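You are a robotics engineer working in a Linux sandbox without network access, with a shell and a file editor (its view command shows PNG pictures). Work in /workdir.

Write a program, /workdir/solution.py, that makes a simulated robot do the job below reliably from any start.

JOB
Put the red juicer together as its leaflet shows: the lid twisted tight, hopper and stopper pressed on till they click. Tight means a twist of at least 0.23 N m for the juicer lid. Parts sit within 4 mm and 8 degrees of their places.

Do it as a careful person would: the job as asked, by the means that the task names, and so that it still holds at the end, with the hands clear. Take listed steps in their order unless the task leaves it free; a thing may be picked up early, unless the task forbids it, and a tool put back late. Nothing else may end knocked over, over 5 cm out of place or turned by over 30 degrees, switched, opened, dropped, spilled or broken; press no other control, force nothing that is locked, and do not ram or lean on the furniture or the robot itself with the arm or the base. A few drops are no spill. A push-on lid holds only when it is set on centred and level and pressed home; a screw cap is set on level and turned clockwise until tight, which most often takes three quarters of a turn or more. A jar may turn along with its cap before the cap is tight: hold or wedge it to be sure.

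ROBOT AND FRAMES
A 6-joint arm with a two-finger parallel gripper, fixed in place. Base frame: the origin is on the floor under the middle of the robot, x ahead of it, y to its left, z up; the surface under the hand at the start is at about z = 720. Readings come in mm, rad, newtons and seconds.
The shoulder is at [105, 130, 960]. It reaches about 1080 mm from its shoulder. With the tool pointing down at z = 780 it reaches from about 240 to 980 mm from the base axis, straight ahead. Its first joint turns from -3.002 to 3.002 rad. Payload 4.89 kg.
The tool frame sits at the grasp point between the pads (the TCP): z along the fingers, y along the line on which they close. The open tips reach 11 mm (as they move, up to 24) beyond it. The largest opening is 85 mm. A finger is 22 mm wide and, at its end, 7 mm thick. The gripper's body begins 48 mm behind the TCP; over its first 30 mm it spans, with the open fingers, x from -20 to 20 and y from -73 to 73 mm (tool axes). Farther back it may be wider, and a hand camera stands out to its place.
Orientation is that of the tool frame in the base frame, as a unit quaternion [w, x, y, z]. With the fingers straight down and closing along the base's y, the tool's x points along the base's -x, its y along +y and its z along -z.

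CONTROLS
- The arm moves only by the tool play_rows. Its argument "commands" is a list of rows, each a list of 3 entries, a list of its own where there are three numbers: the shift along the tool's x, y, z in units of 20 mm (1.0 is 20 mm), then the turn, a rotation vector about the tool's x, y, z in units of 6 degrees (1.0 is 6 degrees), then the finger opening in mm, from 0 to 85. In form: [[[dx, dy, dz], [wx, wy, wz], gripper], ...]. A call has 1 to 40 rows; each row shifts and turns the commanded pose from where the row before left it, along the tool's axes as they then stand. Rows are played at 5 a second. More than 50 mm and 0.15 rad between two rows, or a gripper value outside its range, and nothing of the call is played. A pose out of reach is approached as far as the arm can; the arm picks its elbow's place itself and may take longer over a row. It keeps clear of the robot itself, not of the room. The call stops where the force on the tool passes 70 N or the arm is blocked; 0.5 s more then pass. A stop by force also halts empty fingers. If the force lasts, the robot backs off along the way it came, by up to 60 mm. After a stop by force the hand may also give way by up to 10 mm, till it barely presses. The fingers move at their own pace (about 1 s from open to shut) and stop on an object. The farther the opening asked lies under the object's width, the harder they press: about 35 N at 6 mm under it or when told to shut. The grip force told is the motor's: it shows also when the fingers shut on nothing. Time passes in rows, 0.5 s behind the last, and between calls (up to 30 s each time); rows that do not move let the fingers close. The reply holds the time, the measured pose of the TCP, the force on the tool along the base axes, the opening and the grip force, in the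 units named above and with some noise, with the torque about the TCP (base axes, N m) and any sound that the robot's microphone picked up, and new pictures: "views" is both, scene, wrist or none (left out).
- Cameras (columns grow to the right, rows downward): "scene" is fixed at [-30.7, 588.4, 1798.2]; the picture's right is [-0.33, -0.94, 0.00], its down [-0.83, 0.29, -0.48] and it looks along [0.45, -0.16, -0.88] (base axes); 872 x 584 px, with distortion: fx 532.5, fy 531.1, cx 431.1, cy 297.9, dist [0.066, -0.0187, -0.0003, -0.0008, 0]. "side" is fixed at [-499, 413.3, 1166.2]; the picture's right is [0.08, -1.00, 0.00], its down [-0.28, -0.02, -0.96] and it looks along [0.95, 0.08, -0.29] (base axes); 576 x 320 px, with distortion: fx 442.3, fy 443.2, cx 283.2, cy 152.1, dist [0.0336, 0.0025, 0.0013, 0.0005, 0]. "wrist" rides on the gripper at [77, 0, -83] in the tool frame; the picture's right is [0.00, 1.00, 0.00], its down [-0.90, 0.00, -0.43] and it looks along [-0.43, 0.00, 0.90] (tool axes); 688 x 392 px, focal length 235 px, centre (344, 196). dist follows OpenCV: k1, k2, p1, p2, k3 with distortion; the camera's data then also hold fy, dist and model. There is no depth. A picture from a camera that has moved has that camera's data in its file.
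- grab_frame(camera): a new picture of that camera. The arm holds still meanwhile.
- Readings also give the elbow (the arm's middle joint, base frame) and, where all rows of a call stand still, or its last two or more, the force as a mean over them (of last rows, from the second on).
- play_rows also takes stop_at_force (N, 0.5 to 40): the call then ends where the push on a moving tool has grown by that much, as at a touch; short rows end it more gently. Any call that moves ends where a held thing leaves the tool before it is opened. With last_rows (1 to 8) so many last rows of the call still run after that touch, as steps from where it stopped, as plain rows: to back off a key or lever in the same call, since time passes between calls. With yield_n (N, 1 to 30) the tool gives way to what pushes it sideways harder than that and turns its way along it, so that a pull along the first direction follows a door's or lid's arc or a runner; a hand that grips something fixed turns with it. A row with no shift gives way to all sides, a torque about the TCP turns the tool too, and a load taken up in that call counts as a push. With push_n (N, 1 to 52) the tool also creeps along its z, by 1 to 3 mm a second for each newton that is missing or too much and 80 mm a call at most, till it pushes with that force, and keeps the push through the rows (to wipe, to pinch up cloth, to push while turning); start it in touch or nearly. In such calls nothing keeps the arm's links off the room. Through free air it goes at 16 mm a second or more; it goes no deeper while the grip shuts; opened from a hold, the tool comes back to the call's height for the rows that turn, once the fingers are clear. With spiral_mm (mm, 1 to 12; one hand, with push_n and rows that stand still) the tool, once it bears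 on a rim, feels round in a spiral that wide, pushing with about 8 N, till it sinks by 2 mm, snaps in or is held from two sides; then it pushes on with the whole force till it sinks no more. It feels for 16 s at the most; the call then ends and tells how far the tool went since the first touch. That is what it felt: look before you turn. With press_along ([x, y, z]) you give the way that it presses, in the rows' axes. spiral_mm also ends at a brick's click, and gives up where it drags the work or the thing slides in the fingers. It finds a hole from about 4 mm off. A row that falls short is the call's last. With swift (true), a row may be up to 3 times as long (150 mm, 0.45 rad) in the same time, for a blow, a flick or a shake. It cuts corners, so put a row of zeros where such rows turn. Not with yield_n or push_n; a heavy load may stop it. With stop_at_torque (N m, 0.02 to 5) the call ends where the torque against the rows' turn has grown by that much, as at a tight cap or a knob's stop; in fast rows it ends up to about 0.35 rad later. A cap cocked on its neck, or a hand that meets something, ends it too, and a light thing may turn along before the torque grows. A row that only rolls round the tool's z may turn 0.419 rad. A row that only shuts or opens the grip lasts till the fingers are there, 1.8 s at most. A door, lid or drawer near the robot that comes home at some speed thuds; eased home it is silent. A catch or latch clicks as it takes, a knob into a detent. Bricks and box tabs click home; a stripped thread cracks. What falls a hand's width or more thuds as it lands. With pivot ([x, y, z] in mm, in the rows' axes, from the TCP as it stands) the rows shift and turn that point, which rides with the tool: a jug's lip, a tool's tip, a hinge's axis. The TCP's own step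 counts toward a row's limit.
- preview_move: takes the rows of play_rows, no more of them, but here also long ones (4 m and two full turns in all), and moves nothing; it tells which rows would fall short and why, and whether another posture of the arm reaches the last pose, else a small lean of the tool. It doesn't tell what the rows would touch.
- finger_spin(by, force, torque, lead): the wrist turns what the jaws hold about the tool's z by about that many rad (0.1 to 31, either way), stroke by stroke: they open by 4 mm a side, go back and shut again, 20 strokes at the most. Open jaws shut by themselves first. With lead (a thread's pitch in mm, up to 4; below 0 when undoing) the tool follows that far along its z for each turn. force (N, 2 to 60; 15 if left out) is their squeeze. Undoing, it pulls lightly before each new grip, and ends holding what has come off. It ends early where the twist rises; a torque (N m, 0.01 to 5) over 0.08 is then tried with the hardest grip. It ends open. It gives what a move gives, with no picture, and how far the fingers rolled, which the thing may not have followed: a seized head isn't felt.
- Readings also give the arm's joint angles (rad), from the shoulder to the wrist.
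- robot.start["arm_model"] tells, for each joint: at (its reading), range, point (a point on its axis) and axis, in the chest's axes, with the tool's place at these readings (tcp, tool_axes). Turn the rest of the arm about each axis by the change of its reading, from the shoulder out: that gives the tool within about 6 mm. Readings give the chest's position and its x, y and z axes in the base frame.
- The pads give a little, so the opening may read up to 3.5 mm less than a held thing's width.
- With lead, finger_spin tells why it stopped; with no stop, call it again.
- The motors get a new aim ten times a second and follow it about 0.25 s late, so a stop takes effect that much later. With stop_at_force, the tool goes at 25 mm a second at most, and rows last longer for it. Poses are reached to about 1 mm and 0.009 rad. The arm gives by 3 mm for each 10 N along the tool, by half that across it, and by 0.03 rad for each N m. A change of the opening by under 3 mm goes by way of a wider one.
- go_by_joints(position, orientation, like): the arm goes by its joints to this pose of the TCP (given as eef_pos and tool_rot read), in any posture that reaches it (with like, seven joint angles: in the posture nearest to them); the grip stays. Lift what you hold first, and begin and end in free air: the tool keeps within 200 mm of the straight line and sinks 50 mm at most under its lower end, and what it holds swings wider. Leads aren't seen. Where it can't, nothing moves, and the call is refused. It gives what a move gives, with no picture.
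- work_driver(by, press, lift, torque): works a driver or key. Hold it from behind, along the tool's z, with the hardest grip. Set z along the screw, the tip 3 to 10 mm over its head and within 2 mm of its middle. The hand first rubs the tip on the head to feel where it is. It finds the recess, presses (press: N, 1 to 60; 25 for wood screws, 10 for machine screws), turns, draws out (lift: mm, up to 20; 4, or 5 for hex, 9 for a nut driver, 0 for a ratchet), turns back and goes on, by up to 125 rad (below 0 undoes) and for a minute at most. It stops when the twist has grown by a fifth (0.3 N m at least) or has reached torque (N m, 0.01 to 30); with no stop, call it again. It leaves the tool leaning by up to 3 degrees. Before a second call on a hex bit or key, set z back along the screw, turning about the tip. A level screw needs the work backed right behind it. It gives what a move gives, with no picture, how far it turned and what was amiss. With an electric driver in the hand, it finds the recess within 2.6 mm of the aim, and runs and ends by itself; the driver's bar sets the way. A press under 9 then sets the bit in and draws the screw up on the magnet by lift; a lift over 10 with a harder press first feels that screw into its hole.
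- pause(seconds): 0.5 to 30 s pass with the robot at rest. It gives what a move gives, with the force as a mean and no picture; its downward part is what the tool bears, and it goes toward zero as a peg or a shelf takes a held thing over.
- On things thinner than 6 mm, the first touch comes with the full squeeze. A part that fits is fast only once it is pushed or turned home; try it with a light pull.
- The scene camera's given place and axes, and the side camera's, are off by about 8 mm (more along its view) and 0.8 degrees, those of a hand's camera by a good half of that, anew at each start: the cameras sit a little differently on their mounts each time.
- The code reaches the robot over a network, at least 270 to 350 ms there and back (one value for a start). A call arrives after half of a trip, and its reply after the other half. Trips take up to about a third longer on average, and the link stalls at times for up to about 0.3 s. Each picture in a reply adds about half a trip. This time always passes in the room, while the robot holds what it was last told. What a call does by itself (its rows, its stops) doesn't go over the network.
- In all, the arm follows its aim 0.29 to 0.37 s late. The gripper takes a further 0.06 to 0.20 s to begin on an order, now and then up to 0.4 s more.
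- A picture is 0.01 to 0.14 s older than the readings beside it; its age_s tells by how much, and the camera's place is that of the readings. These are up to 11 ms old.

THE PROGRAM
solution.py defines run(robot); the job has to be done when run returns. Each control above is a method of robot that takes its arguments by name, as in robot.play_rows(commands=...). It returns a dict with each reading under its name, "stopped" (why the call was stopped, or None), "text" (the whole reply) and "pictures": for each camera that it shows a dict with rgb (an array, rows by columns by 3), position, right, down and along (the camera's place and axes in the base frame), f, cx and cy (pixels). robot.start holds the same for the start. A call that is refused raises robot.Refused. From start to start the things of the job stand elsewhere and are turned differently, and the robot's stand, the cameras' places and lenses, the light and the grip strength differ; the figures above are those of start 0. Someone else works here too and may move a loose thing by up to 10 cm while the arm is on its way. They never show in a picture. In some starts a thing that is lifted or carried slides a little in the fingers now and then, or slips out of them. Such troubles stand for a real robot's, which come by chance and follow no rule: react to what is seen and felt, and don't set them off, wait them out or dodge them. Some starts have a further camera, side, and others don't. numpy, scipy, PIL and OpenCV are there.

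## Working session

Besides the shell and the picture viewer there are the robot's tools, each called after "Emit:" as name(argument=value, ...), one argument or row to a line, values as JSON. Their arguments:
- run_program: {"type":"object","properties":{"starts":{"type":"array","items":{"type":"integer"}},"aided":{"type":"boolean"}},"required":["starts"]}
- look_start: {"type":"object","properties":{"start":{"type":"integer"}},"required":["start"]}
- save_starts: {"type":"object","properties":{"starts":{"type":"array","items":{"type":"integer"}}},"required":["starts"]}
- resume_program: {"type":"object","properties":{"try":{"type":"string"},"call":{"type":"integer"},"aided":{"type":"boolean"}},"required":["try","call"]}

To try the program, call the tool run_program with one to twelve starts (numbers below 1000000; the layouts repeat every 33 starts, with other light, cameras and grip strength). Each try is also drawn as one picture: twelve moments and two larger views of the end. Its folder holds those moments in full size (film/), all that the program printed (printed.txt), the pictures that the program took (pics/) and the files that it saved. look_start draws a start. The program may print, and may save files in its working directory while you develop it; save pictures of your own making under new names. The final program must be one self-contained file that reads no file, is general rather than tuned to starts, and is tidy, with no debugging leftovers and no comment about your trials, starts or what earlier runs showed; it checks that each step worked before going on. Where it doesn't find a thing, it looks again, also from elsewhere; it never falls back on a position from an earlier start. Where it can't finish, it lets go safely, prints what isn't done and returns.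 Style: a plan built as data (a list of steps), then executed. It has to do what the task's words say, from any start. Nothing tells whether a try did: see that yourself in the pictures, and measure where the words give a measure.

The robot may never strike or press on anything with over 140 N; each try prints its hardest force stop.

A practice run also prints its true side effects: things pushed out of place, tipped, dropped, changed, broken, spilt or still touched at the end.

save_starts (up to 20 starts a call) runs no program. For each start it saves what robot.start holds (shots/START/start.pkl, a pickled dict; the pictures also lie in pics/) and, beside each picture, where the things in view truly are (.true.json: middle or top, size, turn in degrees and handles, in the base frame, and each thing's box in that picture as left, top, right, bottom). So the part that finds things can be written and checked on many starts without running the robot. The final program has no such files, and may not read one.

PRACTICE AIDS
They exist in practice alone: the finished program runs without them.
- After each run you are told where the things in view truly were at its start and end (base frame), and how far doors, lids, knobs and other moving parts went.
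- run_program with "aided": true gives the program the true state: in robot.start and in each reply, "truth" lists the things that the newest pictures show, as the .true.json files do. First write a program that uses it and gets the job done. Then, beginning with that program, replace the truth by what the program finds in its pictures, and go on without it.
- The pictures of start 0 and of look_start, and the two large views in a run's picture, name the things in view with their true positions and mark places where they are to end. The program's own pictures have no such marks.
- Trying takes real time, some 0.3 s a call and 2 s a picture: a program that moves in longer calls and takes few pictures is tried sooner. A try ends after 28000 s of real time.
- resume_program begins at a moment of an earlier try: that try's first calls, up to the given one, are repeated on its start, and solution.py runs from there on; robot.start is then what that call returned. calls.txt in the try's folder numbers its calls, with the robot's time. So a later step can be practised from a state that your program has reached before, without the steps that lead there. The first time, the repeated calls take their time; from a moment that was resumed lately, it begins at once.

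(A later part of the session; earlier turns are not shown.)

```bash
cd /workdir; cat src/h_job.py
```

```text
# ---------------------------------------------------------------- handling parts

class Hand:
    """Picks parts up, carries them and sets them down."""

    def __init__(self, eyes, chooser):
        self.eyes, self.chooser = eyes, chooser
        self.pilot, self.arm, self.room = eyes.pilot, eyes.arm, eyes.room
        self.name = self.grip = self.held = None   # what is held, how, and its pose in the tool frame
        self.usual = 0.0                           # how well it has matched in the fingers
        self.failed = []                           # tool poses at which a grip has failed

    def pick(self, name, grip, on_part, views):
        arm, planned = self.arm, self.room.places[name] @ on_part
        arm.opening = grip.opening
        view = self.pilot.travel(planned @ shift(z=-APPROACH), look=True)
        self.eyes.measure(name, [*views, view], start=2, twins=False)
        self.expect(name, view)
        target = self.room.places[name] @ on_part
        if length(spread_out(np.array([target - planned]), hand_skin(grip.opening))).max() > 30:
            raise Trouble(f"the {name} does not lie as it seemed to")
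        if arm.follow([arm.toward(target @ shift(z=-9))], stop_at_force=6):
            arm.follow([arm.toward(target)], look=True, stop_at_force=6)
        self.expect(name, arm.view or arm.look())
        if length(arm.tool[:3, 3] - target[:3, 3]) > 4:
            self.failed.append(target)
            raise Trouble(f"the fingers met something on their way to the {name}")
        arm.set_fingers(0, 4)
        if abs(arm.width - grip.width) > 3.2:
            self.failed.append(target)
            arm.set_fingers(grip.opening, 3)
            raise Trouble(f"the fingers missed the {name}")
        self.name, self.grip = name, grip
        self.held = inverse(arm.tool) @ self.room.places.pop(name)
        self.usual = 0.0
        arm.follow([shift(z=10) @ arm.aim, shift(z=35) @ arm.aim], look=True)
        self.remeasure()

    def expect(self, name, view):
        shape, others = SHAPES[name], self.room.others(name)
        place = self.room.places[name]
        if fit(shape, place, [view], others, 2, (0.3,) * 6)[1] < 0.22:
            raise Trouble(f"the {name} is no longer where it was")

    def holds(self):
        return self.name is not None and self.arm.width > max(self.grip.width - 5, 1.5)

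    def remeasure(self):
        """Measure how the part sits in the fingers, where it may have slid."""
        if not self.holds():
            raise Trouble(f"the {self.name} has slipped out")
        shape, tool, views = SHAPES[self.name], self.arm.tool, [self.arm.view]
        others = [(other, place) for other, place in self.eyes.known() if length(place[:2, 3] - tool[:2, 3]) < 200]
        rock = 0.4 if self.grip.width > 15 else 2.0  # pads on both sides of a part keep it parallel
        frame, score = fit(shape, tool @ self.held, views, others, 3, (3, 1, 3, rock, 3, 2), tool[:3, :3])
        if score < max(0.85 * self.usual, 0.4):
            pads = tool @ shift(z=tip_reach(self.arm.width) - 8)
            for sunk in (0, 6, 12):
                for swung in (-24, -12, 0, 12, 24):
                    guess = shift(z=-sunk) @ pads @ turn("y", swung) @ inverse(pads) @ tool @ self.held
                    slid, slid_score = fit(shape, guess, views, others, 6, (6, 2, 6, 2 * rock, 8, 3), tool[:3, :3])
                    if slid_score > score + 0.03:
                        frame, score = slid, slid_score
        self.usual = max(self.usual, score)
        self.held = inverse(tool) @ frame
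        self.pilot.load = carry(self.held, shape.skin)

    def height(self, seat):
        return (self.arm.tool @ self.held)[2, 3] - seat.frame[2, 3]

    def over(self, seat, height):
        return shift(z=height) @ seat.frame @ inverse(self.held)

    def bring(self, seat):
        """Carry the part over its seat; gives the seat as it suits the way the part is then held."""
        for _ in range(4):
            before = self.held
            suited = self.chooser.turned(self.name, self.grip, inverse(self.held), seat)[1]
            if suited is None:
                break
            self.pilot.travel(self.over(suited, seat.entry + 16), look=True)
            self.remeasure()
            if length(carry(before, SHAPES[self.name].skin) - self.pilot.load).max() < 4:
                return suited
            seat = replace(seat, frame=suited.frame)
        raise Trouble(f"the {self.name} sits badly in the fingers")

    def lower(self, seat):
        """Set the part into its seat by touch; where it bears on a rim, feel round for the way in."""
        arm, enough = self.arm, 3.5 + 1.2 * seat.drop
        for attempt in range(3):
            arm.settle(self.over(seat, seat.entry + 3), self.held[:3, 3])
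            end = seat.drop - (4 if seat.drop < 3 else 1)
            free = arm.follow([arm.toward(self.over(seat, end))], look=True, stop_at_force=5)
            self.remeasure()
            if self.height(seat) > enough and not free:
                if attempt or not seat.keyed:
                    arm.push(-UP, 10, spiral_mm=4)
                if seat.keyed:
                    self.find_key(seat, enough)
                arm.look()
                self.remeasure()
            if self.height(seat) < enough:
                if free and seat.drop:
                    arm.settle(self.over(seat, end), self.held[:3, 3], within=1.0)
                return
            arm.follow([shift(z=seat.entry + 8 - self.height(seat)) @ arm.aim], look=True)
            self.remeasure()
        raise Trouble(f"the {self.name} does not go into its place")

    def find_key(self, seat, enough):
        """Turn the part bit by bit under a light push, till it sinks over the flats of the shaft."""
        arm, first, stops = self.arm, self.height(seat), 0
        ends = np.array([about(arm.tool @ self.held, degrees) @ inverse(self.held) for degrees in (70, -70)])
        way = 1 - 2 * self.chooser.costs(ends, hand_skin(self.grip.width), self.name, self.room.board, 0).argmin()
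        for _ in range(12):
            if self.height(seat) < enough or stops > 3 or not self.holds():
                break
            sinking = self.height(seat) < first - 3
            degrees = way * (3 if sinking else 7)
            arm.push(-UP, 9, [about(arm.aim @ self.held, degrees * min(share, 1)) @ inverse(self.held)
                              for share in np.arange(1, 8) / 3], stop_at_torque=0.2)
            if arm.stopped or sinking:  # it has caught the flats already
                way, stops = -way, stops + 1

    def let_go(self):
        self.room.places[self.name] = self.arm.tool @ self.held
        self.arm.set_fingers(self.grip.release, 3)
        self.forget()
        self.withdraw()

    def forget(self):
        self.name, self.pilot.load = None, np.zeros((0, 3))

    def withdraw(self):
        """Draw the empty fingers back till they can open wide."""
        arm, hand = self.arm, hand_skin(85)
        poses = [arm.aim @ shift(z=-distance) for distance in range(15, 100, 15)]
        poses = [tool for tool in poses if self.pilot.kinematics.margin(tool) > -5] or poses[:1]
        gaps = self.room.clearance(spread_out(np.array(poses), hand), enough=10).min(axis=1)
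        arm.follow([poses[np.argmax(gaps + 0.01 * (np.arange(len(poses)) > 1))]], stop_at_force=12)
        arm.opening = 85.0


# ---------------------------------------------------------------- the job

TWIST = 0.35  # N m; the lid has to take 0.23


@dataclass
class Step:
    part: str
    onto: str
    at: tuple          # where the part's foot ends, in the frame of what takes it
    entry: float       # how far above that the two first meet
    drop: float = 0.0  # how far above that the fingers let go at the least
    finish: str = ""   # "key", "twist" or "press"


PLAN = [
    Step("pulp cup", "base", (-POCKET, 0, 10), entry=4),
    Step("juice jug", "base", (POCKET, 0, 10), entry=4),
    Step("froth sieve", "juice jug", (0, 0, 76), entry=13),
    Step("bowl", "base", (0, 0, 135), entry=40),
    Step("hub seal", "bowl", (0, 0, 5), entry=11, drop=8),
    Step("wiper frame", "bowl", (0, 0, 4.5), entry=64, drop=18),
    Step("strainer", "bowl", (0, 0, 5), entry=63),
    Step("auger", "bowl", (0, 0, 16), entry=64, finish="key"),
    Step("lid", "bowl", (0, 0, 57), entry=12, finish="twist"),
    Step("hopper", "lid", (0, 0, 71.5), entry=14, finish="press"),
    Step("pusher", "hopper", (0, 0, -31), entry=50),
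    Step("stopper", "bowl", (SPOUT_HOLE, 0, 10.5), entry=8, finish="press"),
]


class Fitter:
    """Carries out the steps of the plan."""

    def __init__(self, robot):
        self.arm, self.room = Arm(robot), Room()
        self.pilot = Pilot(self.arm, self.room)
        self.eyes, self.chooser = Eyes(self.pilot), Chooser(self.room, self.arm.kinematics)
        self.hand = Hand(self.eyes, self.chooser)
        self.left, self.shut_in = list(PLAN), []

    def seat(self, step):
        onto = levelled(SHAPES[step.onto], self.room.places[step.onto])
        return Seat(onto @ shift(*step.at), step.entry, step.drop, SHAPES[step.part].repeats, step.finish == "key")

    def prepare(self):
        """Find everything, and note the parts that the growing juicer would shut in."""
        self.eyes.find_base()
        self.eyes.survey([name for name in SHAPES if name != "base"])
        for step in PLAN:
            if step.part not in self.room.places:
                self.eyes.locate(step.part)
        now = dict(self.room.places)
        base = now["base"][:2, 3]
        for step in PLAN:
            seat = self.seat(step)
            if now[step.part][:2, 3] @ unit(base) > length(base) - 100 and not self.chooser.choose(step.part, seat):
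                self.shut_in.append(step.part)
            self.room.places[step.part] = seat.frame
        self.room.places = now

    def clear_ahead(self):
        """Bring those parts forward, as soon as they can be gripped."""
        for name in list(self.shut_in):
            if name not in self.room.places or self.way_aside(name):
                self.set_aside(name, self.eyes.locate(name))

    def spare_seats(self, name):
        """Free places on the board before the juicer, with the part upright or else on its side."""
        shape, base = SHAPES[name], self.room.bench
        spots = np.array([carry(base, (along, -195 + shape.radius + behind, 0))
                          for along in range(-400, 401, 20) for behind in (5, 25, 45, 65)])
        gaps = self.room.clearance(spots + 12 * UP, skip=(name,), floor=-np.inf, enough=shape.radius + 80)
        worth = gaps - 0.1 * np.abs(length(spots[:, :2]) - 620)
        chosen = []
        for index in np.argsort(-worth):
            if gaps[index] > shape.radius + 15 and all(length(spots[index] - spot) > 90 for spot in chosen):
                chosen.append(spots[index])
        for rest in sorted(shape.rests()[:-1], key=lambda rest: angle(rest[:3, 2], UP)):
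            for spot in chosen[:3]:
                yield Seat(shift(*spot) @ shift(*-carry(rest, shape.middle)[:2]) @ rest, entry=2)

    def way_aside(self, name):
        """A grip and a free place that suit each other; None if there are none."""
        choices = (self.chooser.choose(name, seat, self.hand.failed, among)
                   for among in (GRIPS[name], awkward(GRIPS[name])) for seat in self.spare_seats(name))
        return next(filter(None, choices), None)

    def set_aside(self, name, views):
        """Stand a part where it can be gripped better, or else a loose part that is in the way of that."""
        if choice := self.way_aside(name):
            return self.move(name, choice, views, choice[2])
        places = self.room.places
        for other in [step.part for step in self.left if step.part != name and step.part in places]:
            if length(places[other][:2, 3] - places[name][:2, 3]) < 220:
                place = places.pop(other)
                helps = self.way_aside(name)
                places[other] = place
                if helps and self.way_aside(other):
                    return self.set_aside(other, self.eyes.locate(other))
        raise Trouble(f"the {name} can't be gripped where it lies")

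    def move(self, name, choice, views, seat):
        grip, on_part, suited = choice
        self.hand.pick(name, grip, on_part, views)
        self.hand.lower(self.hand.bring(replace(seat, frame=suited.frame)))
        self.hand.let_go()
        self.shut_in = [other for other in self.shut_in if other != name]

    def sits(self, step):
        """Whether the part, as last measured, lies in its seat."""
        shape, seat = SHAPES[step.part], self.seat(step)
        error = inverse(seat.frame) @ self.room.places[step.part]
        off = carry(error, shape.middle) - shape.middle
        turned = (heading(error[:3, 0]) + shape.repeats / 2) % shape.repeats - shape.repeats / 2 if shape.repeats else 0
        if step.finish == "press" and self.arm.clicked:
            return length(off) < 7
        return length(off[:2]) < 3.6 and abs(off[2]) < 3.5 and angle(error[:3, 2], UP) < 5 and abs(turned) < 6

    def carry_out(self, step):
        name = step.part
        self.clear_ahead()
        views = self.eyes.locate(name)
        if not self.sits(step):
            if name == "stopper":
                self.aim_at_spout()
            for left in (3, 2, 1, 0):
                if choice := self.chooser.choose(name, self.seat(step), self.hand.failed):
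                    break
                if not left:
                    raise Trouble(f"no grip on the {name} suits its place")
                self.set_aside(name, views)
                views = self.eyes.locate(name)
            self.arm.clicked = False
            self.move(name, choice, views, self.seat(step))
            self.room.places[name] = self.nearest_seat(step)
            self.eyes.locate(name)
        if step.finish == "press" and not self.arm.clicked:
            self.press(step)
        if not self.sits(step):
            raise Trouble(f"the {name} does not sit in its place")
        if step.finish == "twist":
            self.twist(step)

    def nearest_seat(self, step):
        """The seat's pose, turned as the part was when it was let go."""
        frame = self.seat(step).frame
        return about(frame, heading(self.room.places[step.part][:3, 0]) - heading(frame[:3, 0]))

    def aim_at_spout(self):
        """Measure anew how the bowl is turned, which the lid's twist may have changed."""
        shape, bowl = SHAPES["bowl"], self.room.places["bowl"]
        hole = carry(bowl, (SPOUT_HOLE, 0, 18))
        views = [self.pilot.look_at(hole, 150, -bowl[:3, :3] @ (0.5, side, 1)) for side in (-0.3, 0.3)]
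        spout = replace(shape, edges=shape.edges[shape.edges[:, 0] > 66], flanks=())
        frame, score = fit(spout, bowl, views, self.room.others("bowl"), 5, (2, 2, 1, 0.02, 0.02, 2))
        if score > 0.25:
            self.room.places["bowl"] = frame

    def twist(self, step):
        arm, lid = self.arm, self.room.places[step.part]
        arm.opening = 64.0
        tool = arm.kinematics.tool(carry(lid, (0, 0, 58 + tip_reach(46))), -UP, -60)
        self.pilot.travel(tool @ shift(z=-APPROACH))
        arm.follow([arm.toward(tool @ shift(z=-5))], stop_at_force=6)
        arm.settle(tool, (0, 0, 0), within=0.7)
        tight = any(arm.twist(TWIST)[1] for _ in range(3)) and arm.twist(TWIST)[1]
        self.hand.withdraw()
        self.eyes.locate(step.part)
        if not (tight and self.sits(step)):
            raise Trouble(f"the {step.part} is not tight")

    def press(self, step):
        """Press on a part from above, ever harder, till it clicks."""
        arm, shape, place = self.arm, SHAPES[step.part], self.room.places[step.part]
        if length(place[:2, 3] - self.seat(step).frame[:2, 3]) > 4 or angle(place[:3, 2], UP) > 8:
            return
        wide = shape.radius > 40
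        arm.opening = 85.0 if wide else 0.0
        top = carry(place, (0, 0, shape.height))
        leans = [0] if wide else [12, 24, 36]
        tools = np.array([shift(*top) @ turn("z", yaw) @ turn("y", 180 + lean) @ shift(z=-tip_reach(arm.opening))
                          for lean in leans for yaw in range(0, 360, 15)])
        costs = self.chooser.costs(shift(z=2) @ tools, hand_skin(arm.opening), step.part, self.room.board, 25)
        if np.isinf(costs.min()):
            raise Trouble(f"the {step.part} can't be reached for pressing")
        self.pilot.travel(shift(z=25) @ tools[costs.argmin()])
        arm.follow([arm.toward(shift(z=-4) @ tools[costs.argmin()])], stop_at_force=4)
        for force in (12, 20, 30):
            if not arm.clicked:
                arm.push(-UP, force)
        arm.follow([shift(z=30) @ arm.aim])
        self.hand.withdraw()
        self.eyes.locate(step.part)

    def recover(self):
        """Get the hand empty and clear after a mishap."""
        hand = self.hand
        if hand.holds():
            self.arm.follow([shift(z=10) @ self.arm.aim], look=True)
            hand.remeasure()
            for seat in self.spare_seats(hand.name):
                if self.chooser.turned(hand.name, hand.grip, inverse(hand.held), seat)[1]:
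                    hand.lower(hand.bring(seat))
                    return hand.let_go()
            raise Trouble(f"there is no place to put the {hand.name} down")
        if hand.name:
            name, below = hand.name, (self.arm.tool @ hand.held)[:3, 3] * (1, 1, 0) + self.room.board * UP
            hand.forget()
            hand.withdraw()
            if not self.eyes.search_round(name, below, 320):
                self.eyes.search_aloft(name, below)
        else:
            hand.withdraw()

    def persist(self, action, tries=7):
        """Do something, and after a mishap tidy up and do it again."""
        for left in range(tries - 1, -1, -1):
            try:
                return action()
            except Trouble as trouble:
                print(trouble)
                for _ in range(3):
                    try:
                        self.recover()
                        break
                    except Trouble as further:
                        print(further)
                if not left or self.hand.name:
                    raise

    def retire(self):
        """Set down what is still held, and take the hand up and away from the juicer."""
        arm = self.arm
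        if self.hand.holds():
            arm.follow([shift(z=self.room.board - arm.aim[2, 3]) @ arm.aim], stop_at_force=4)
            self.hand.let_go()
        self.pilot.travel(arm.kinematics.tool(np.array([450, 0, self.room.board + 380]), -UP, 0))


def run(robot):
    fitter = Fitter(robot)
    left = fitter.left
    try:
        fitter.persist(fitter.prepare, tries=2)
        while left:
            fitter.arm.clicked = False
            fitter.persist(lambda: fitter.carry_out(left[0]))
            left.pop(0)
    except Trouble as trouble:
        print(f"Giving up: {trouble}.")
    try:
        fitter.retire()
    except Trouble as trouble:
        print(f"The hand is not clear: {trouble}.")
    print("Not done: " + ", ".join(step.part for step in left) if left else "The juicer is put together.")
```

```bash
cd /workdir; cat src/a_shapes.py src/b_sight.py
```

```text
"""Put the slow juicer together in the order of its leaflet.

Each part is known by its shape. The program finds it by fitting the edges of that shape to
pictures of the hand camera, chooses a grip that suits both where the part lies and where it
goes, measures it again in the fingers, sets it down by touch and looks whether it sits.

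Lengths are in mm. A pose is a 4 x 4 matrix in the base frame. A part's own frame has its
origin in the middle of its foot and z upward.
"""
from dataclasses import dataclass, replace
from itertools import islice

import cv2
import numpy as np
from scipy.ndimage import maximum_filter
from scipy.spatial.transform import Rotation

UP = np.array([0.0, 0.0, 1.0])
BOARD = 8.0  # thickness of the board on which the juicer stands


class Trouble(Exception):
    """A step did not go as it should."""


# ---------------------------------------------------------------- poses

def pose(position=(0, 0, 0), axes=None):
    result = np.eye(4)
    result[:3, 3] = position
    if axes is not None:
        result[:3, :3] = axes
    return result


def shift(x=0.0, y=0.0, z=0.0):
    return pose((x, y, z))


def turn(axis, degrees):
    return pose(axes=Rotation.from_euler(axis, degrees, degrees=True).as_matrix())


def about(frame, degrees):
    """A pose turned about the vertical through its origin."""
    return pose(frame[:3, 3], turn("z", degrees)[:3, :3] @ frame[:3, :3])


def spin(vector):
    return cv2.Rodrigues(np.asarray(vector, float))[0]


def inverse(frame):
    return pose(-frame[:3, 3] @ frame[:3, :3], frame[:3, :3].T)


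def carry(frame, points):
    return np.asarray(points, float) @ frame[:3, :3].T + frame[:3, 3]


def length(vectors):
    return np.sqrt(np.sum(np.square(vectors), axis=-1))


def unit(vectors):
    return vectors / (length(vectors)[..., None] + 1e-12)


def angle(a, b):
    return np.degrees(np.arccos(np.clip(np.sum(unit(a) * unit(b), axis=-1), -1, 1)))


def heading(vector):
    return np.degrees(np.arctan2(vector[1], vector[0]))


def swing(start, end):
    """The shortest rotation that takes one direction to another."""
    return spin(unit(np.cross(start, end)) * np.radians(angle(start, end)))


# ---------------------------------------------------------------- shapes

class Solid:
    """A profile of (r, z) corners, swept round an axis or round a rectangle of half sizes `core`."""

    CELL = 0.5

    def __init__(self, profile, core=(0, 0), at=(0, 0), square=False, clear=False):
        self.core, self.at = np.array(core, float), np.array(at, float)
        self.square, self.clear = square, clear
        corners = np.array(profile, float)
        self.top_corner = corners.max(0)
        self.profile = corners.copy()
        corners[corners[:, 0] == 0, 0] = -min(core) - 20
        self.low = corners.min(0) - 6
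        r, z = np.meshgrid(*(np.arange(a, b + 6, self.CELL) for a, b in zip(self.low, corners.max(0))),
                           indexing="ij")
        outline = corners.astype(np.float32)
        self.table = -np.array([cv2.pointPolygonTest(outline, point, True)
                                for point in zip(r.ravel(), z.ravel())], np.float32).reshape(r.shape)

    def distance(self, points):
        x = np.abs(points[..., 0] - self.at[0]) - self.core[0]
        y = np.abs(points[..., 1] - self.at[1]) - self.core[1]
        r = np.maximum(x, y)
        if not self.square:
            r = np.hypot(np.maximum(x, 0), np.maximum(y, 0)) + np.minimum(r, 0)
        i, j = (r - self.low[0]) / self.CELL, (points[..., 2] - self.low[1]) / self.CELL
        row, column = np.clip(i, 0, self.table.shape[0] - 1), np.clip(j, 0, self.table.shape[1] - 1)
        return (self.table[(row + 0.5).astype(int), (column + 0.5).astype(int)]
                + np.hypot(i - row, j - column) * self.CELL)

    def skin(self, step=9.0):
        closed = np.vstack([self.profile, self.profile[:1]])
        rings = [ring(r, z, self.core, self.at, self.square, step)[:, :3]
                 for a, b in zip(closed, closed[1:]) if a[0] or b[0]
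                 for r, z in np.linspace(a, b, int(length(b - a) / step) + 1, endpoint=False)]
        return np.vstack(rings)


def line(start, end, step=3.0):
    """Edge samples as rows of position and direction."""
    start, end = np.array(start, float), np.array(end, float)
    count = max(2, int(length(end - start) / step))
    along = (np.arange(count)[:, None] + 0.5) / count
    return np.hstack([start + along * (end - start), np.tile(unit(end - start), (count, 1))])


def ring(r, z, core=(0, 0), at=(0, 0), square=False, step=3.0):
    """Edge samples of a level circle, or of a rectangle with round or square corners."""
    a, b = core
    pieces = []
    if not square:
        count = 4 * int(np.clip(np.pi * r / 2 / step, 2 if a else 6, 18))
        t = (np.arange(count) + 0.5) * 2 * np.pi / count
        c, s = np.cos(t), np.sin(t)
        pieces.append(np.c_[r * c + a * np.sign(c), r * s + b * np.sign(s), 0 * t + z, -s, c, 0 * t])
    if a:
        x, y = (a + r, b + r) if square else (a, b)
        for side in (-1, 1):
            pieces.append(line((-x, side * (b + r), z), (x, side * (b + r), z), step))
            pieces.append(line((side * (a + r), -y, z), (side * (a + r), y, z), step))
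    return np.vstack(pieces) + [at[0], at[1], 0, 0, 0, 0]


def rings(corners, **sweep):
    return np.vstack([ring(r, z, **sweep) for r, z in corners])


def post(r, low, high, inner=0.0):
    return [(inner, low), (r, low), (r, high), (inner, high)]


@dataclass
class Shape:
    solids: list
    edges: np.ndarray     # sharp edges
    flanks: tuple = ()    # round walls, whose outline depends on the view: (r, z, r, z[, x, y])
    paint: tuple = ()     # a colour and points that have it
    repeats: int = 0      # after which turn, in degrees, it looks the same again; 0 if it is round
    twin: str = ""        # an axis round which half a turn leaves it looking much the same

    def __post_init__(self):
        self.skin = np.vstack([solid.skin() for solid in self.solids])
        self.height = self.skin[:, 2].max()
        self.radius = length(self.skin[:, :2]).max()
        self.middle = np.array([0, 0, self.height / 2])
        self.reach = length(self.skin - self.middle).max()

    def rests(self):
        """The poses in which it lies still on level ground: upright, on its sides and upside down."""
        tipped, weight = [], self.skin.mean(axis=0)
        for yaw in {0: [0], 180: [0, 90], 360: [90]}[self.repeats]:
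            side = carry(turn("z", yaw), [*self.skin, weight])[:, ::2].astype(np.float32)
            hull = cv2.convexHull(side[:-1])[:, 0]
            for a, b in zip(hull, np.roll(hull, -1, axis=0)):
                lean, size = heading(b - a), length(b - a)
                if 15 < lean < 165 and size > 8 and -3 < (side[-1] - a) @ unit(b - a) < size + 3:
                    tipped.append(turn("y", lean) @ turn("z", yaw))
        return [shift(z=-carry(rest, self.skin)[:, 2].min()) @ rest for rest in [np.eye(4), *tipped, turn("y", 180)]]

    def distance(self, points):
        return np.min([solid.distance(points) for solid in self.solids], axis=0)

    def hides(self, points, eye, own=False):
        """Which points the shape hides from an eye, both in its frame. Clear walls hide only its own."""
        hidden = np.zeros(len(points), bool)
        opaque = [solid for solid in self.solids if own or not solid.clear]
        way = unit(eye - points)
        nearest = np.sum((self.middle - points) * way, axis=1)
        near = length(points + np.maximum(nearest, 0)[:, None] * way - self.middle) < self.reach
        if opaque and near.any():
            steps = np.maximum(nearest[near] - self.reach, 0)[:, None] + np.arange(1.5, 2 * self.reach, 1.7)
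            rays = points[near, None] + steps[..., None] * way[near, None]
            for solid in opaque:
                hidden[near] |= solid.distance(rays).min(axis=1) < -0.55
        return hidden

    def outline(self, eye):
        """All edges, with the outlines that the round walls have for this eye."""
        pieces = [self.edges]
        for r0, z0, r1, z1, *at in self.flanks:
            at = np.array([*(at or (0, 0)), 0.0])
            x, y, z = eye - at
            cosine = (r0 + (r1 - r0) * (z - z0) / (z1 - z0)) / (np.hypot(x, y) + 1e-6)
            if abs(cosine) < 0.9:
                for side in (-1, 1):
                    t = np.arctan2(y, x) + side * np.arccos(cosine)
                    out = np.array([np.cos(t), np.sin(t), 0])
                    if np.all(out * at >= 0):
                        pieces.append(line(at + r0 * out + z0 * UP, at + r1 * out + z1 * UP, 2.5))
        return np.vstack(pieces)


POCKET = 115.0       # from the juicer's axis to the middle of a pocket in its tray
SPOUT_HOLE = 96.5    # from the bowl's axis to the hole for the stopper
LABELS = np.vstack([line((side * 100, y, 9), (side * 140, y, 9)) for side in (-1, 1) for y in (-53, -50, -47)])


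def beaker(clear):
    sweep = dict(core=(32, 19))
    wall = Solid([(0, 0), (10, 0), (10, 88), (7.5, 88), (7.5, 3), (0, 3)], clear=clear, **sweep)
    corners = [(10, 3, 10, 85, x, y) for x in (-32, 32) for y in (-19, 19)]
    return Shape([wall], rings([(9.6, 87.6), (7.4, 87.8), (9.3, 0.5)], **sweep), corners,
                 ("clear" if clear else "dark", rings([(7.4, 50), (7.4, 70), (10.1, 45)], step=9, **sweep)), 180, "x")


def juicer_base():
    tray, pocket = dict(core=(128, 26), square=True), dict(core=(33, 20), square=True)
    solids = [Solid([(0, 8), (64, 8), (64, 135), (0, 135)]), Solid(post(64, 135, 146.5, 60.4)),
              Solid(post(5, 135, 175)), Solid(post(40, 0, 8), **tray)]
    collar = rings([(63.7, 146.3), (61.8, 146.5), (60.4, 135)])
    edges = [collar[np.abs(collar[:, 1]) > 21], rings([(64, 123), (64, 8)]),
             rings([(39.7, 7.7), (40, 0)], step=5, **tray)]
    for x in (-POCKET, POCKET):
        solids.append(Solid(post(14, 8, 13, 10.5), at=(x, 0), **pocket))
        edges.append(rings([(11.9, 13)], at=(x, 0), step=5, **pocket))
    return Shape(solids, np.vstack(edges), [(64, 10, 64, 144), (4.7, 138, 4.7, 172)],
                 ("red", rings([(64.1, 40), (64.1, 90)], step=12)), 360)


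def juicer_bowl():
    juice, pulp = dict(core=(22.3, 5), at=(85, 0), square=True), dict(core=(21, 11), at=(-81.5, 0), square=True)
    solids = [Solid([(7, 0), (59, 0), (59, 68), (56, 68), (56, 4), (7, 4)], clear=True),
              Solid(post(10, 0, 16, 7)), Solid(post(5, 0, 18), **juice), Solid(post(5, 0, 27), **pulp)]
    spouts = np.vstack([rings([(5, 18), (5, 0)], **juice), rings([(5, 27), (5, 0)], **pulp)])
    spouts = spouts[np.abs(spouts[:, 0]) > 61]
    edges = [rings([(58.8, 68), (56, 68), (59, 0), (10, 16)]), spouts, ring(5.5, 18, at=(SPOUT_HOLE, 0))]
    return Shape(solids, np.vstack(edges), [(59, 3, 59, 65)], ("dark", line((-105, 0, 27), (-70, 0, 27))), 360, "z")


def round_shape(profile, edges, flanks, colour, painted, twin=""):
    return Shape([Solid(profile)], rings(edges), flanks, (colour, rings(painted, step=9)), twin=twin)


def froth_sieve():
    sweep = dict(core=(27, 14), square=True)
    frame = Solid([(7.5, 0), (11, 0), (11, 14), (15, 14), (15, 22), (10, 22), (7.5, 19)], **sweep)
    return Shape([frame], rings([(15, 21.7), (7.6, 19), (7.6, 2.5), (15, 14)], **sweep), (),
                 ("orange", ring(12, 22, step=8, **sweep)), 180)


SHAPES = {
    "base": juicer_base(),
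    "pulp cup": beaker(clear=False),
    "juice jug": beaker(clear=True),
    "froth sieve": froth_sieve(),
    "bowl": juicer_bowl(),
    "hub seal": round_shape(post(18.7, 0, 10, 11.5), [(18.7, 9.6), (11.5, 9.6), (18.7, 0.4), (11.5, 0.4)], (),
                            "orange", [(15, 10), (15, 0), (18.8, 5)], twin="x"),
    "wiper frame": Shape([Solid(post(53.5, 43, 53, 48.3)), Solid(post(53.5, 0, 9, 48.3))],
                         rings([(53.5, 53), (48.3, 52), (48.3, 43), (53.5, 43), (48.3, 9), (53.5, 9),
                                (48.3, 0), (52.5, 0)]), (), ("grey", rings([(51, 53)], step=9)), twin="x"),
    "strainer": round_shape([(32, 0), (34.5, 0), (42, 56), (53.7, 56), (53.7, 75), (44.2, 75), (41.3, 72), (41, 56)],
                            [(53.6, 75), (44.2, 75), (41.3, 72), (53.7, 56), (34.5, 0), (32, 1)],
                            [(53.7, 57, 53.7, 74), (34.8, 2, 42, 54)], "dark", [(41.1, 64), (53.8, 65)]),
    "auger": round_shape([(0, 0), (28.5, 0), (28.5, 46.5), (13, 50), (13, 66.5), (11.5, 68), (0, 68)],
                         [(28.7, 46.7), (12, 67.5), (13, 50), (28.7, 1.5)], [(13, 51, 13, 66)],
                         "amber", [(6, 68), (21, 48.5)]),
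    "lid": round_shape([(61, 0), (64, 0), (64, 35), (23, 35), (23, 85), (19, 85), (19, 32), (61, 32)],
                       [(63.7, 34.4), (22.8, 85), (19.1, 85), (19, 34), (64, 0), (64, 5)],
                       [(23, 37, 23, 83), (64, 6, 64, 33)], "clear", [(42, 35)]),
    "hopper": round_shape([(23.5, 0), (27, 0), (27, 19), (51, 44), (47, 44), (22, 19), (19.2, 19), (19.2, 14),
                           (23.5, 14)], [(50.8, 44), (46.9, 44), (19.2, 18.7), (27, 0)],
                          [(27, 1, 27, 18), (28, 20, 50, 43)], "dark", [(35, 32), (27.1, 9)]),
    "pusher": round_shape([(0, 0), (18, 0), (18, 52), (22.5, 52), (22.5, 55), (13, 56), (13, 86), (11.3, 88), (0, 88)],
                          [(22.7, 53.6), (11.4, 87.8), (17.8, 0.7), (18, 52)], [(18, 3, 18, 50), (13, 58, 13, 85)],
                          "white", [(6, 88), (18.1, 25), (13.1, 72)]),
    "packing ring": round_shape(post(16, 0, 11, 6), [(15.8, 11), (6, 11), (16, 0)], (), "white", [(11, 11)]),
    "stopper": round_shape([(0, 0), (5.3, 0), (5.3, 9), (9.3, 9), (9.3, 22), (8.4, 23), (0, 23)],
                           [(8.9, 22.7), (9.1, 9.2), (5, 0.3)], [(9.3, 10, 9.3, 22), (5.3, 1, 5.3, 8)],
                           "red", [(4, 23), (9.4, 16)]),
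}


# ---------------------------------------------------------------- the hand

def tip_reach(opening):
    """How far the finger tips reach beyond the TCP at this opening."""
    return np.sqrt(57.0 ** 2 - (opening / 2 - 5) ** 2) - 32.5


def hand_pieces(opening):
    """The pads, the fingers' links and the hand, each as its 2 x 2 x 2 corners in the tool frame."""
    y, tip = opening / 2, tip_reach(opening)
    elbow = 62 + 0.15 * y
    links = [(11, (y, tip - 38), (y + 7, tip - 38), (y, tip), (y + 7, tip)),
             (8, (y + 7, tip - 42), (y + 14, tip - 42), (y + 7, tip - 12), (y + 11, tip - 12)),
             (13, (y + 4, tip - 52), (y + 30, tip - 56), (y + 2, tip - 38), (y + 28, tip - 44)),
             (19.5, (6, -78), (20, -82), (y + 1, tip - 41), (y + 13, tip - 42)),
             (13, (elbow - 14, -88), (elbow + 1, -88), (y + 18, tip - 50), (y + 32, tip - 50)),
             (9, (30, -95), (elbow, -95), (30, -70), (elbow, -72))]
    fingers = [[(x, side * b, c) for x in (-half, half) for b, c in corners]
               for half, *corners in links for side in (-1, 1)]
    boxes = [((-20, 20), (-19, 19), (-80, -50)), ((-32, 32), (-38, 38), (-92, -70)),
             ((-57, -35), (-16, 16), (-122, -68)), ((38, 103), (-16, 16), (-122, -72))]
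    body = [[(a, b, c) for a in xs for c in zs for b in ys] for xs, ys, zs in boxes]
    return np.array(fingers + body, float).reshape(-1, 2, 2, 2, 3)


def hand_skin(opening):
    """Points on the hand and on its camera, in the tool frame."""
    points = [rings([(40, z) for z in range(-190, -90, 16)], step=14)[:, :3]]
    for corners in hand_pieces(opening):
        front = corners[..., 2].max()
        step = 6 if front > 10 else 11 if front > -60 else 17
        shares = [np.linspace(0, 1, int(length(np.diff(corners, axis=axis)).max() / step) + 2) for axis in range(3)]
        grid = np.einsum("ai,bj,ck,ijkn->abcn", *(np.c_[1 - share, share] for share in shares), corners)
        outside = np.ones(grid.shape[:3], bool)
        outside[1:-1, 1:-1, 1:-1] = False
        points.append(grid[outside])
    return np.vstack(points)


# ---------------------------------------------------------------- pictures

LENS = np.array([77.0, 0.0, -83.0])                                          # in the tool frame
LENS_AXES = np.array([[0, -0.9028, -0.4301], [1, 0, 0], [0, -0.4301, 0.9028]])  # right, down, along


def edge_tensor(rgb, grain=0.0, shadows=0.0):
    """Products xx, xy, yy of the colour gradients, in units of a faint edge that stands out from the grain.

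    Slopes that are wider than `shadows` pixels are left out.
    """
    image = rgb.astype(np.float32)
    image = 13 * np.sqrt(image + 6) - 7 * np.sqrt(259 - image)
    if shadows:
        image = 1.3 * (image - cv2.GaussianBlur(image, (0, 0), shadows))
    gx, gy = cv2.Scharr(image, -1, 1, 0, scale=1 / 32), cv2.Scharr(image, -1, 0, 1, scale=1 / 32)
    mean = np.full((1, 3), 1 / 3 / (1.5 + 1.5 * grain) ** 2, np.float32)
    return cv2.merge([cv2.transform(product, mean) for product in (gx * gx, gx * gy, gy * gy)])


def sample(image, pixels):
    pixels = pixels.astype(np.float32)
    return cv2.remap(image, pixels[..., 0], pixels[..., 1], cv2.INTER_LINEAR, borderMode=cv2.BORDER_REPLICATE)


class View:
    """A picture of the hand camera. `mount` is the camera's pose on the tool, shared by all views."""

    def __init__(self, picture, position, opening, mount):
        axes = np.array([picture["right"], picture["down"], picture["along"]], float).T
        self.tool = pose(position, Rotation.from_matrix(axes @ LENS_AXES.T).as_matrix())
        self.rgb, self.opening, self.mount = picture["rgb"], opening, mount
        self.focal = picture["f"]
        self.centre = np.array([picture["cx"], picture["cy"]]) - 0.5
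        self.size = np.array(self.rgb.shape[1::-1])
        self.grain = 1.5 * np.sqrt(np.percentile(edge_tensor(self.rgb)[::3, ::3, ::2].sum(axis=-1), 35))
        self.tensor = edge_tensor(self.rgb, self.grain)
        self.free = self.mask()

    @property
    def camera(self):
        return self.tool @ self.mount

    def pixels(self, local):
        return local[..., :2] / np.maximum(local[..., 2:], 1) * self.focal + self.centre

    def project(self, points):
        return self.pixels(carry(inverse(self.camera), points))

    def mask(self):
        """The pixels that show neither the hand nor the picture's border."""
        mask = np.pad(np.ones(self.size[::-1] - 8, np.uint8), 4)
        for corners in hand_pieces(self.opening)[:-3]:
            pixels = self.pixels(carry(inverse(self.mount), corners.reshape(-1, 3)))
            hull = cv2.convexHull(np.clip(pixels + 0.5, -5000, 5000).astype(np.int32))
            cv2.fillConvexPoly(mask, hull, 0)
            cv2.polylines(mask, [hull], True, 0, 6)
        return mask

    def shows(self, points):
        """Which points lie in the picture and not behind the hand."""
        columns, rows = np.clip(self.project(points) + 0.5, 0, self.size - 1).astype(int).T
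        return self.free[rows, columns] > 0

    def visible(self, shape, frame, samples, others):
        """Those of a shape's samples that the picture can show."""
        eye = self.camera[:3, 3]
        samples = samples[self.shows(carry(frame, samples[:, :3]))]
        for other, place in [(shape, frame), *others]:
            back = inverse(place)
            samples = samples[~other.hides(carry(back @ frame, samples[:, :3]), carry(back, eye), other is shape)]
        return samples

    def edges(self, shape, frame, others):
        return self.visible(shape, frame, shape.outline(carry(inverse(frame), self.camera[:3, 3])), others)

    def match(self, edges, frame, spread):
        """Look across each edge sample for the picture's edges, within about `spread` pixels.

        Gives the samples in the camera's frame, the change of their pixel offset per mm that they
        move, the offsets to the edges found and how clear those are (0 to 1).
        """
        into = inverse(self.camera) @ frame
        local = carry(into, edges[:, :3])
        pixels = self.pixels(local)
        along = unit(self.pixels(local + 0.2 * edges[:, 3:] @ into[:3, :3].T) - pixels)
        nx, ny = -along[:, 1:], along[:, :1]
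        stride = max(0.7, spread / 5)
        count = int(2.5 * spread / stride) + 2
        steps = np.arange(-count, count + 1) * stride
        xx, xy, yy = np.moveaxis(sample(self.tensor, pixels[:, None] + steps[:, None] * np.c_[nx, ny][:, None]), -1, 0)
        across = np.maximum(xx * nx * nx + 2 * xy * nx * ny + yy * ny * ny, 0)
        size = np.sqrt(across)
        before, peak, after = size[:, :-2], size[:, 1:-1], size[:, 2:]
        offsets = steps[1:-1] + stride * np.clip((after - before) / (2 * (2 * peak - before - after) + 1e-6), -1, 1)
        aligned = (across / (xx + yy + 1e-3))[:, 1:-1] ** 4
        weights = ((peak > before) & (peak >= after)) * aligned * peak ** 2 / (peak ** 2 + 1.5)
        weights = weights * np.exp(-0.5 * (offsets / spread) ** 2)
        pull = weights ** 2 * np.sqrt(np.minimum(peak, 8))
        offset = np.sum(pull * offsets, axis=1) / (pull.sum(axis=1) + 1e-9)
        depth = np.maximum(local[:, 2:], 1)
        slope = np.c_[nx, ny, -(nx * local[:, :1] + ny * local[:, 1:2]) / depth] * self.focal / depth
        return local, slope, offset, weights.max(axis=1)


# ---------------------------------------------------------------- fitting a shape to pictures

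LOOSE = (30, 30, 30, 30, 30, 30)


def fit(shape, frame, views, others=(), start=8.0, slack=LOOSE, slack_axes=None, calibrate=False):
    """Move a shape till its edges lie on those of the pictures; gives its pose and the match (0 to 1).

    `start` is how many pixels it may be off. `slack` tells how far it is likely to shift along (mm)
    and turn about (degrees) the base's axes, or `slack_axes`. With `calibrate`, the camera's mount
    is corrected as well.
    """
    first = frame
    axes = np.eye(3) if slack_axes is None else slack_axes
    prior = 1 / np.square(np.r_[slack[:3], np.radians(slack[3:]), [8] * 3, [0.012] * 3])
    free = 12 if calibrate else 6
    moved = np.zeros(12)
    spreads = np.r_[np.geomspace(max(start, 1.0), 0.9, 3 + int(3 * np.log2(max(start, 1.0)))), 0.8, 0.8]
    for index, spread in enumerate(spreads):
        if index % 4 == 0:
            edges = [view.edges(shape, frame, others) for view in views]
        pivot = carry(frame, shape.middle)
        matrix, vector = np.diag(prior), -prior * moved
        for view, seen in zip(views, edges):
            if len(seen) < 5:
                continue
            local, slope, offset, weight = view.match(seen, frame, spread)
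            world = slope @ view.camera[:3, :3].T
            lever = carry(frame, seen[:, :3]) - pivot
            rows = np.hstack([world @ axes, np.cross(lever, world) @ axes, -slope, -np.cross(local, slope)])
            weight = weight / (4 + spread ** 2)
            matrix += rows.T @ (rows * weight[:, None])
            vector += rows.T @ (offset * weight)
        step = np.zeros(12)
        step[:free] = np.linalg.solve(matrix[:free, :free], vector[:free])
        moved += step
        frame = shift(*(pivot + axes @ step[:3])) @ pose(axes=spin(axes @ step[3:6])) @ shift(*-pivot) @ frame
        if calibrate:
            views[0].mount[:] = views[0].mount @ pose(step[6:9], spin(step[9:]))
    if not shape.repeats:  # its turn about its own axis can't be seen, and stays as it was
        frame[:3, :3] = swing(first[:3, 2], frame[:3, 2]) @ first[:3, :3]
    return frame, agreement(shape, frame, views, others)


def agreement(shape, frame, views, others=()):
    """The share of a shape's edges that the pictures show where they should be; one direction alone counts little."""
    found, expected = 0.0, min(15.0, 0.1 * len(shape.edges))
    for view in views:
        seen = view.edges(shape, frame, others)
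        if len(seen) >= 5:
            _, slope, _, weight = view.match(seen, frame, 0.9)
            normals = unit(slope[:, :2])
            shown, whole = (np.linalg.det(normals.T @ (normals * share[:, None]) + 0.2 * np.eye(2))
                            for share in (weight, np.ones(len(seen))))
            found += len(seen) * np.sqrt(shown / whole)
            expected += len(seen)
    return found / expected
```

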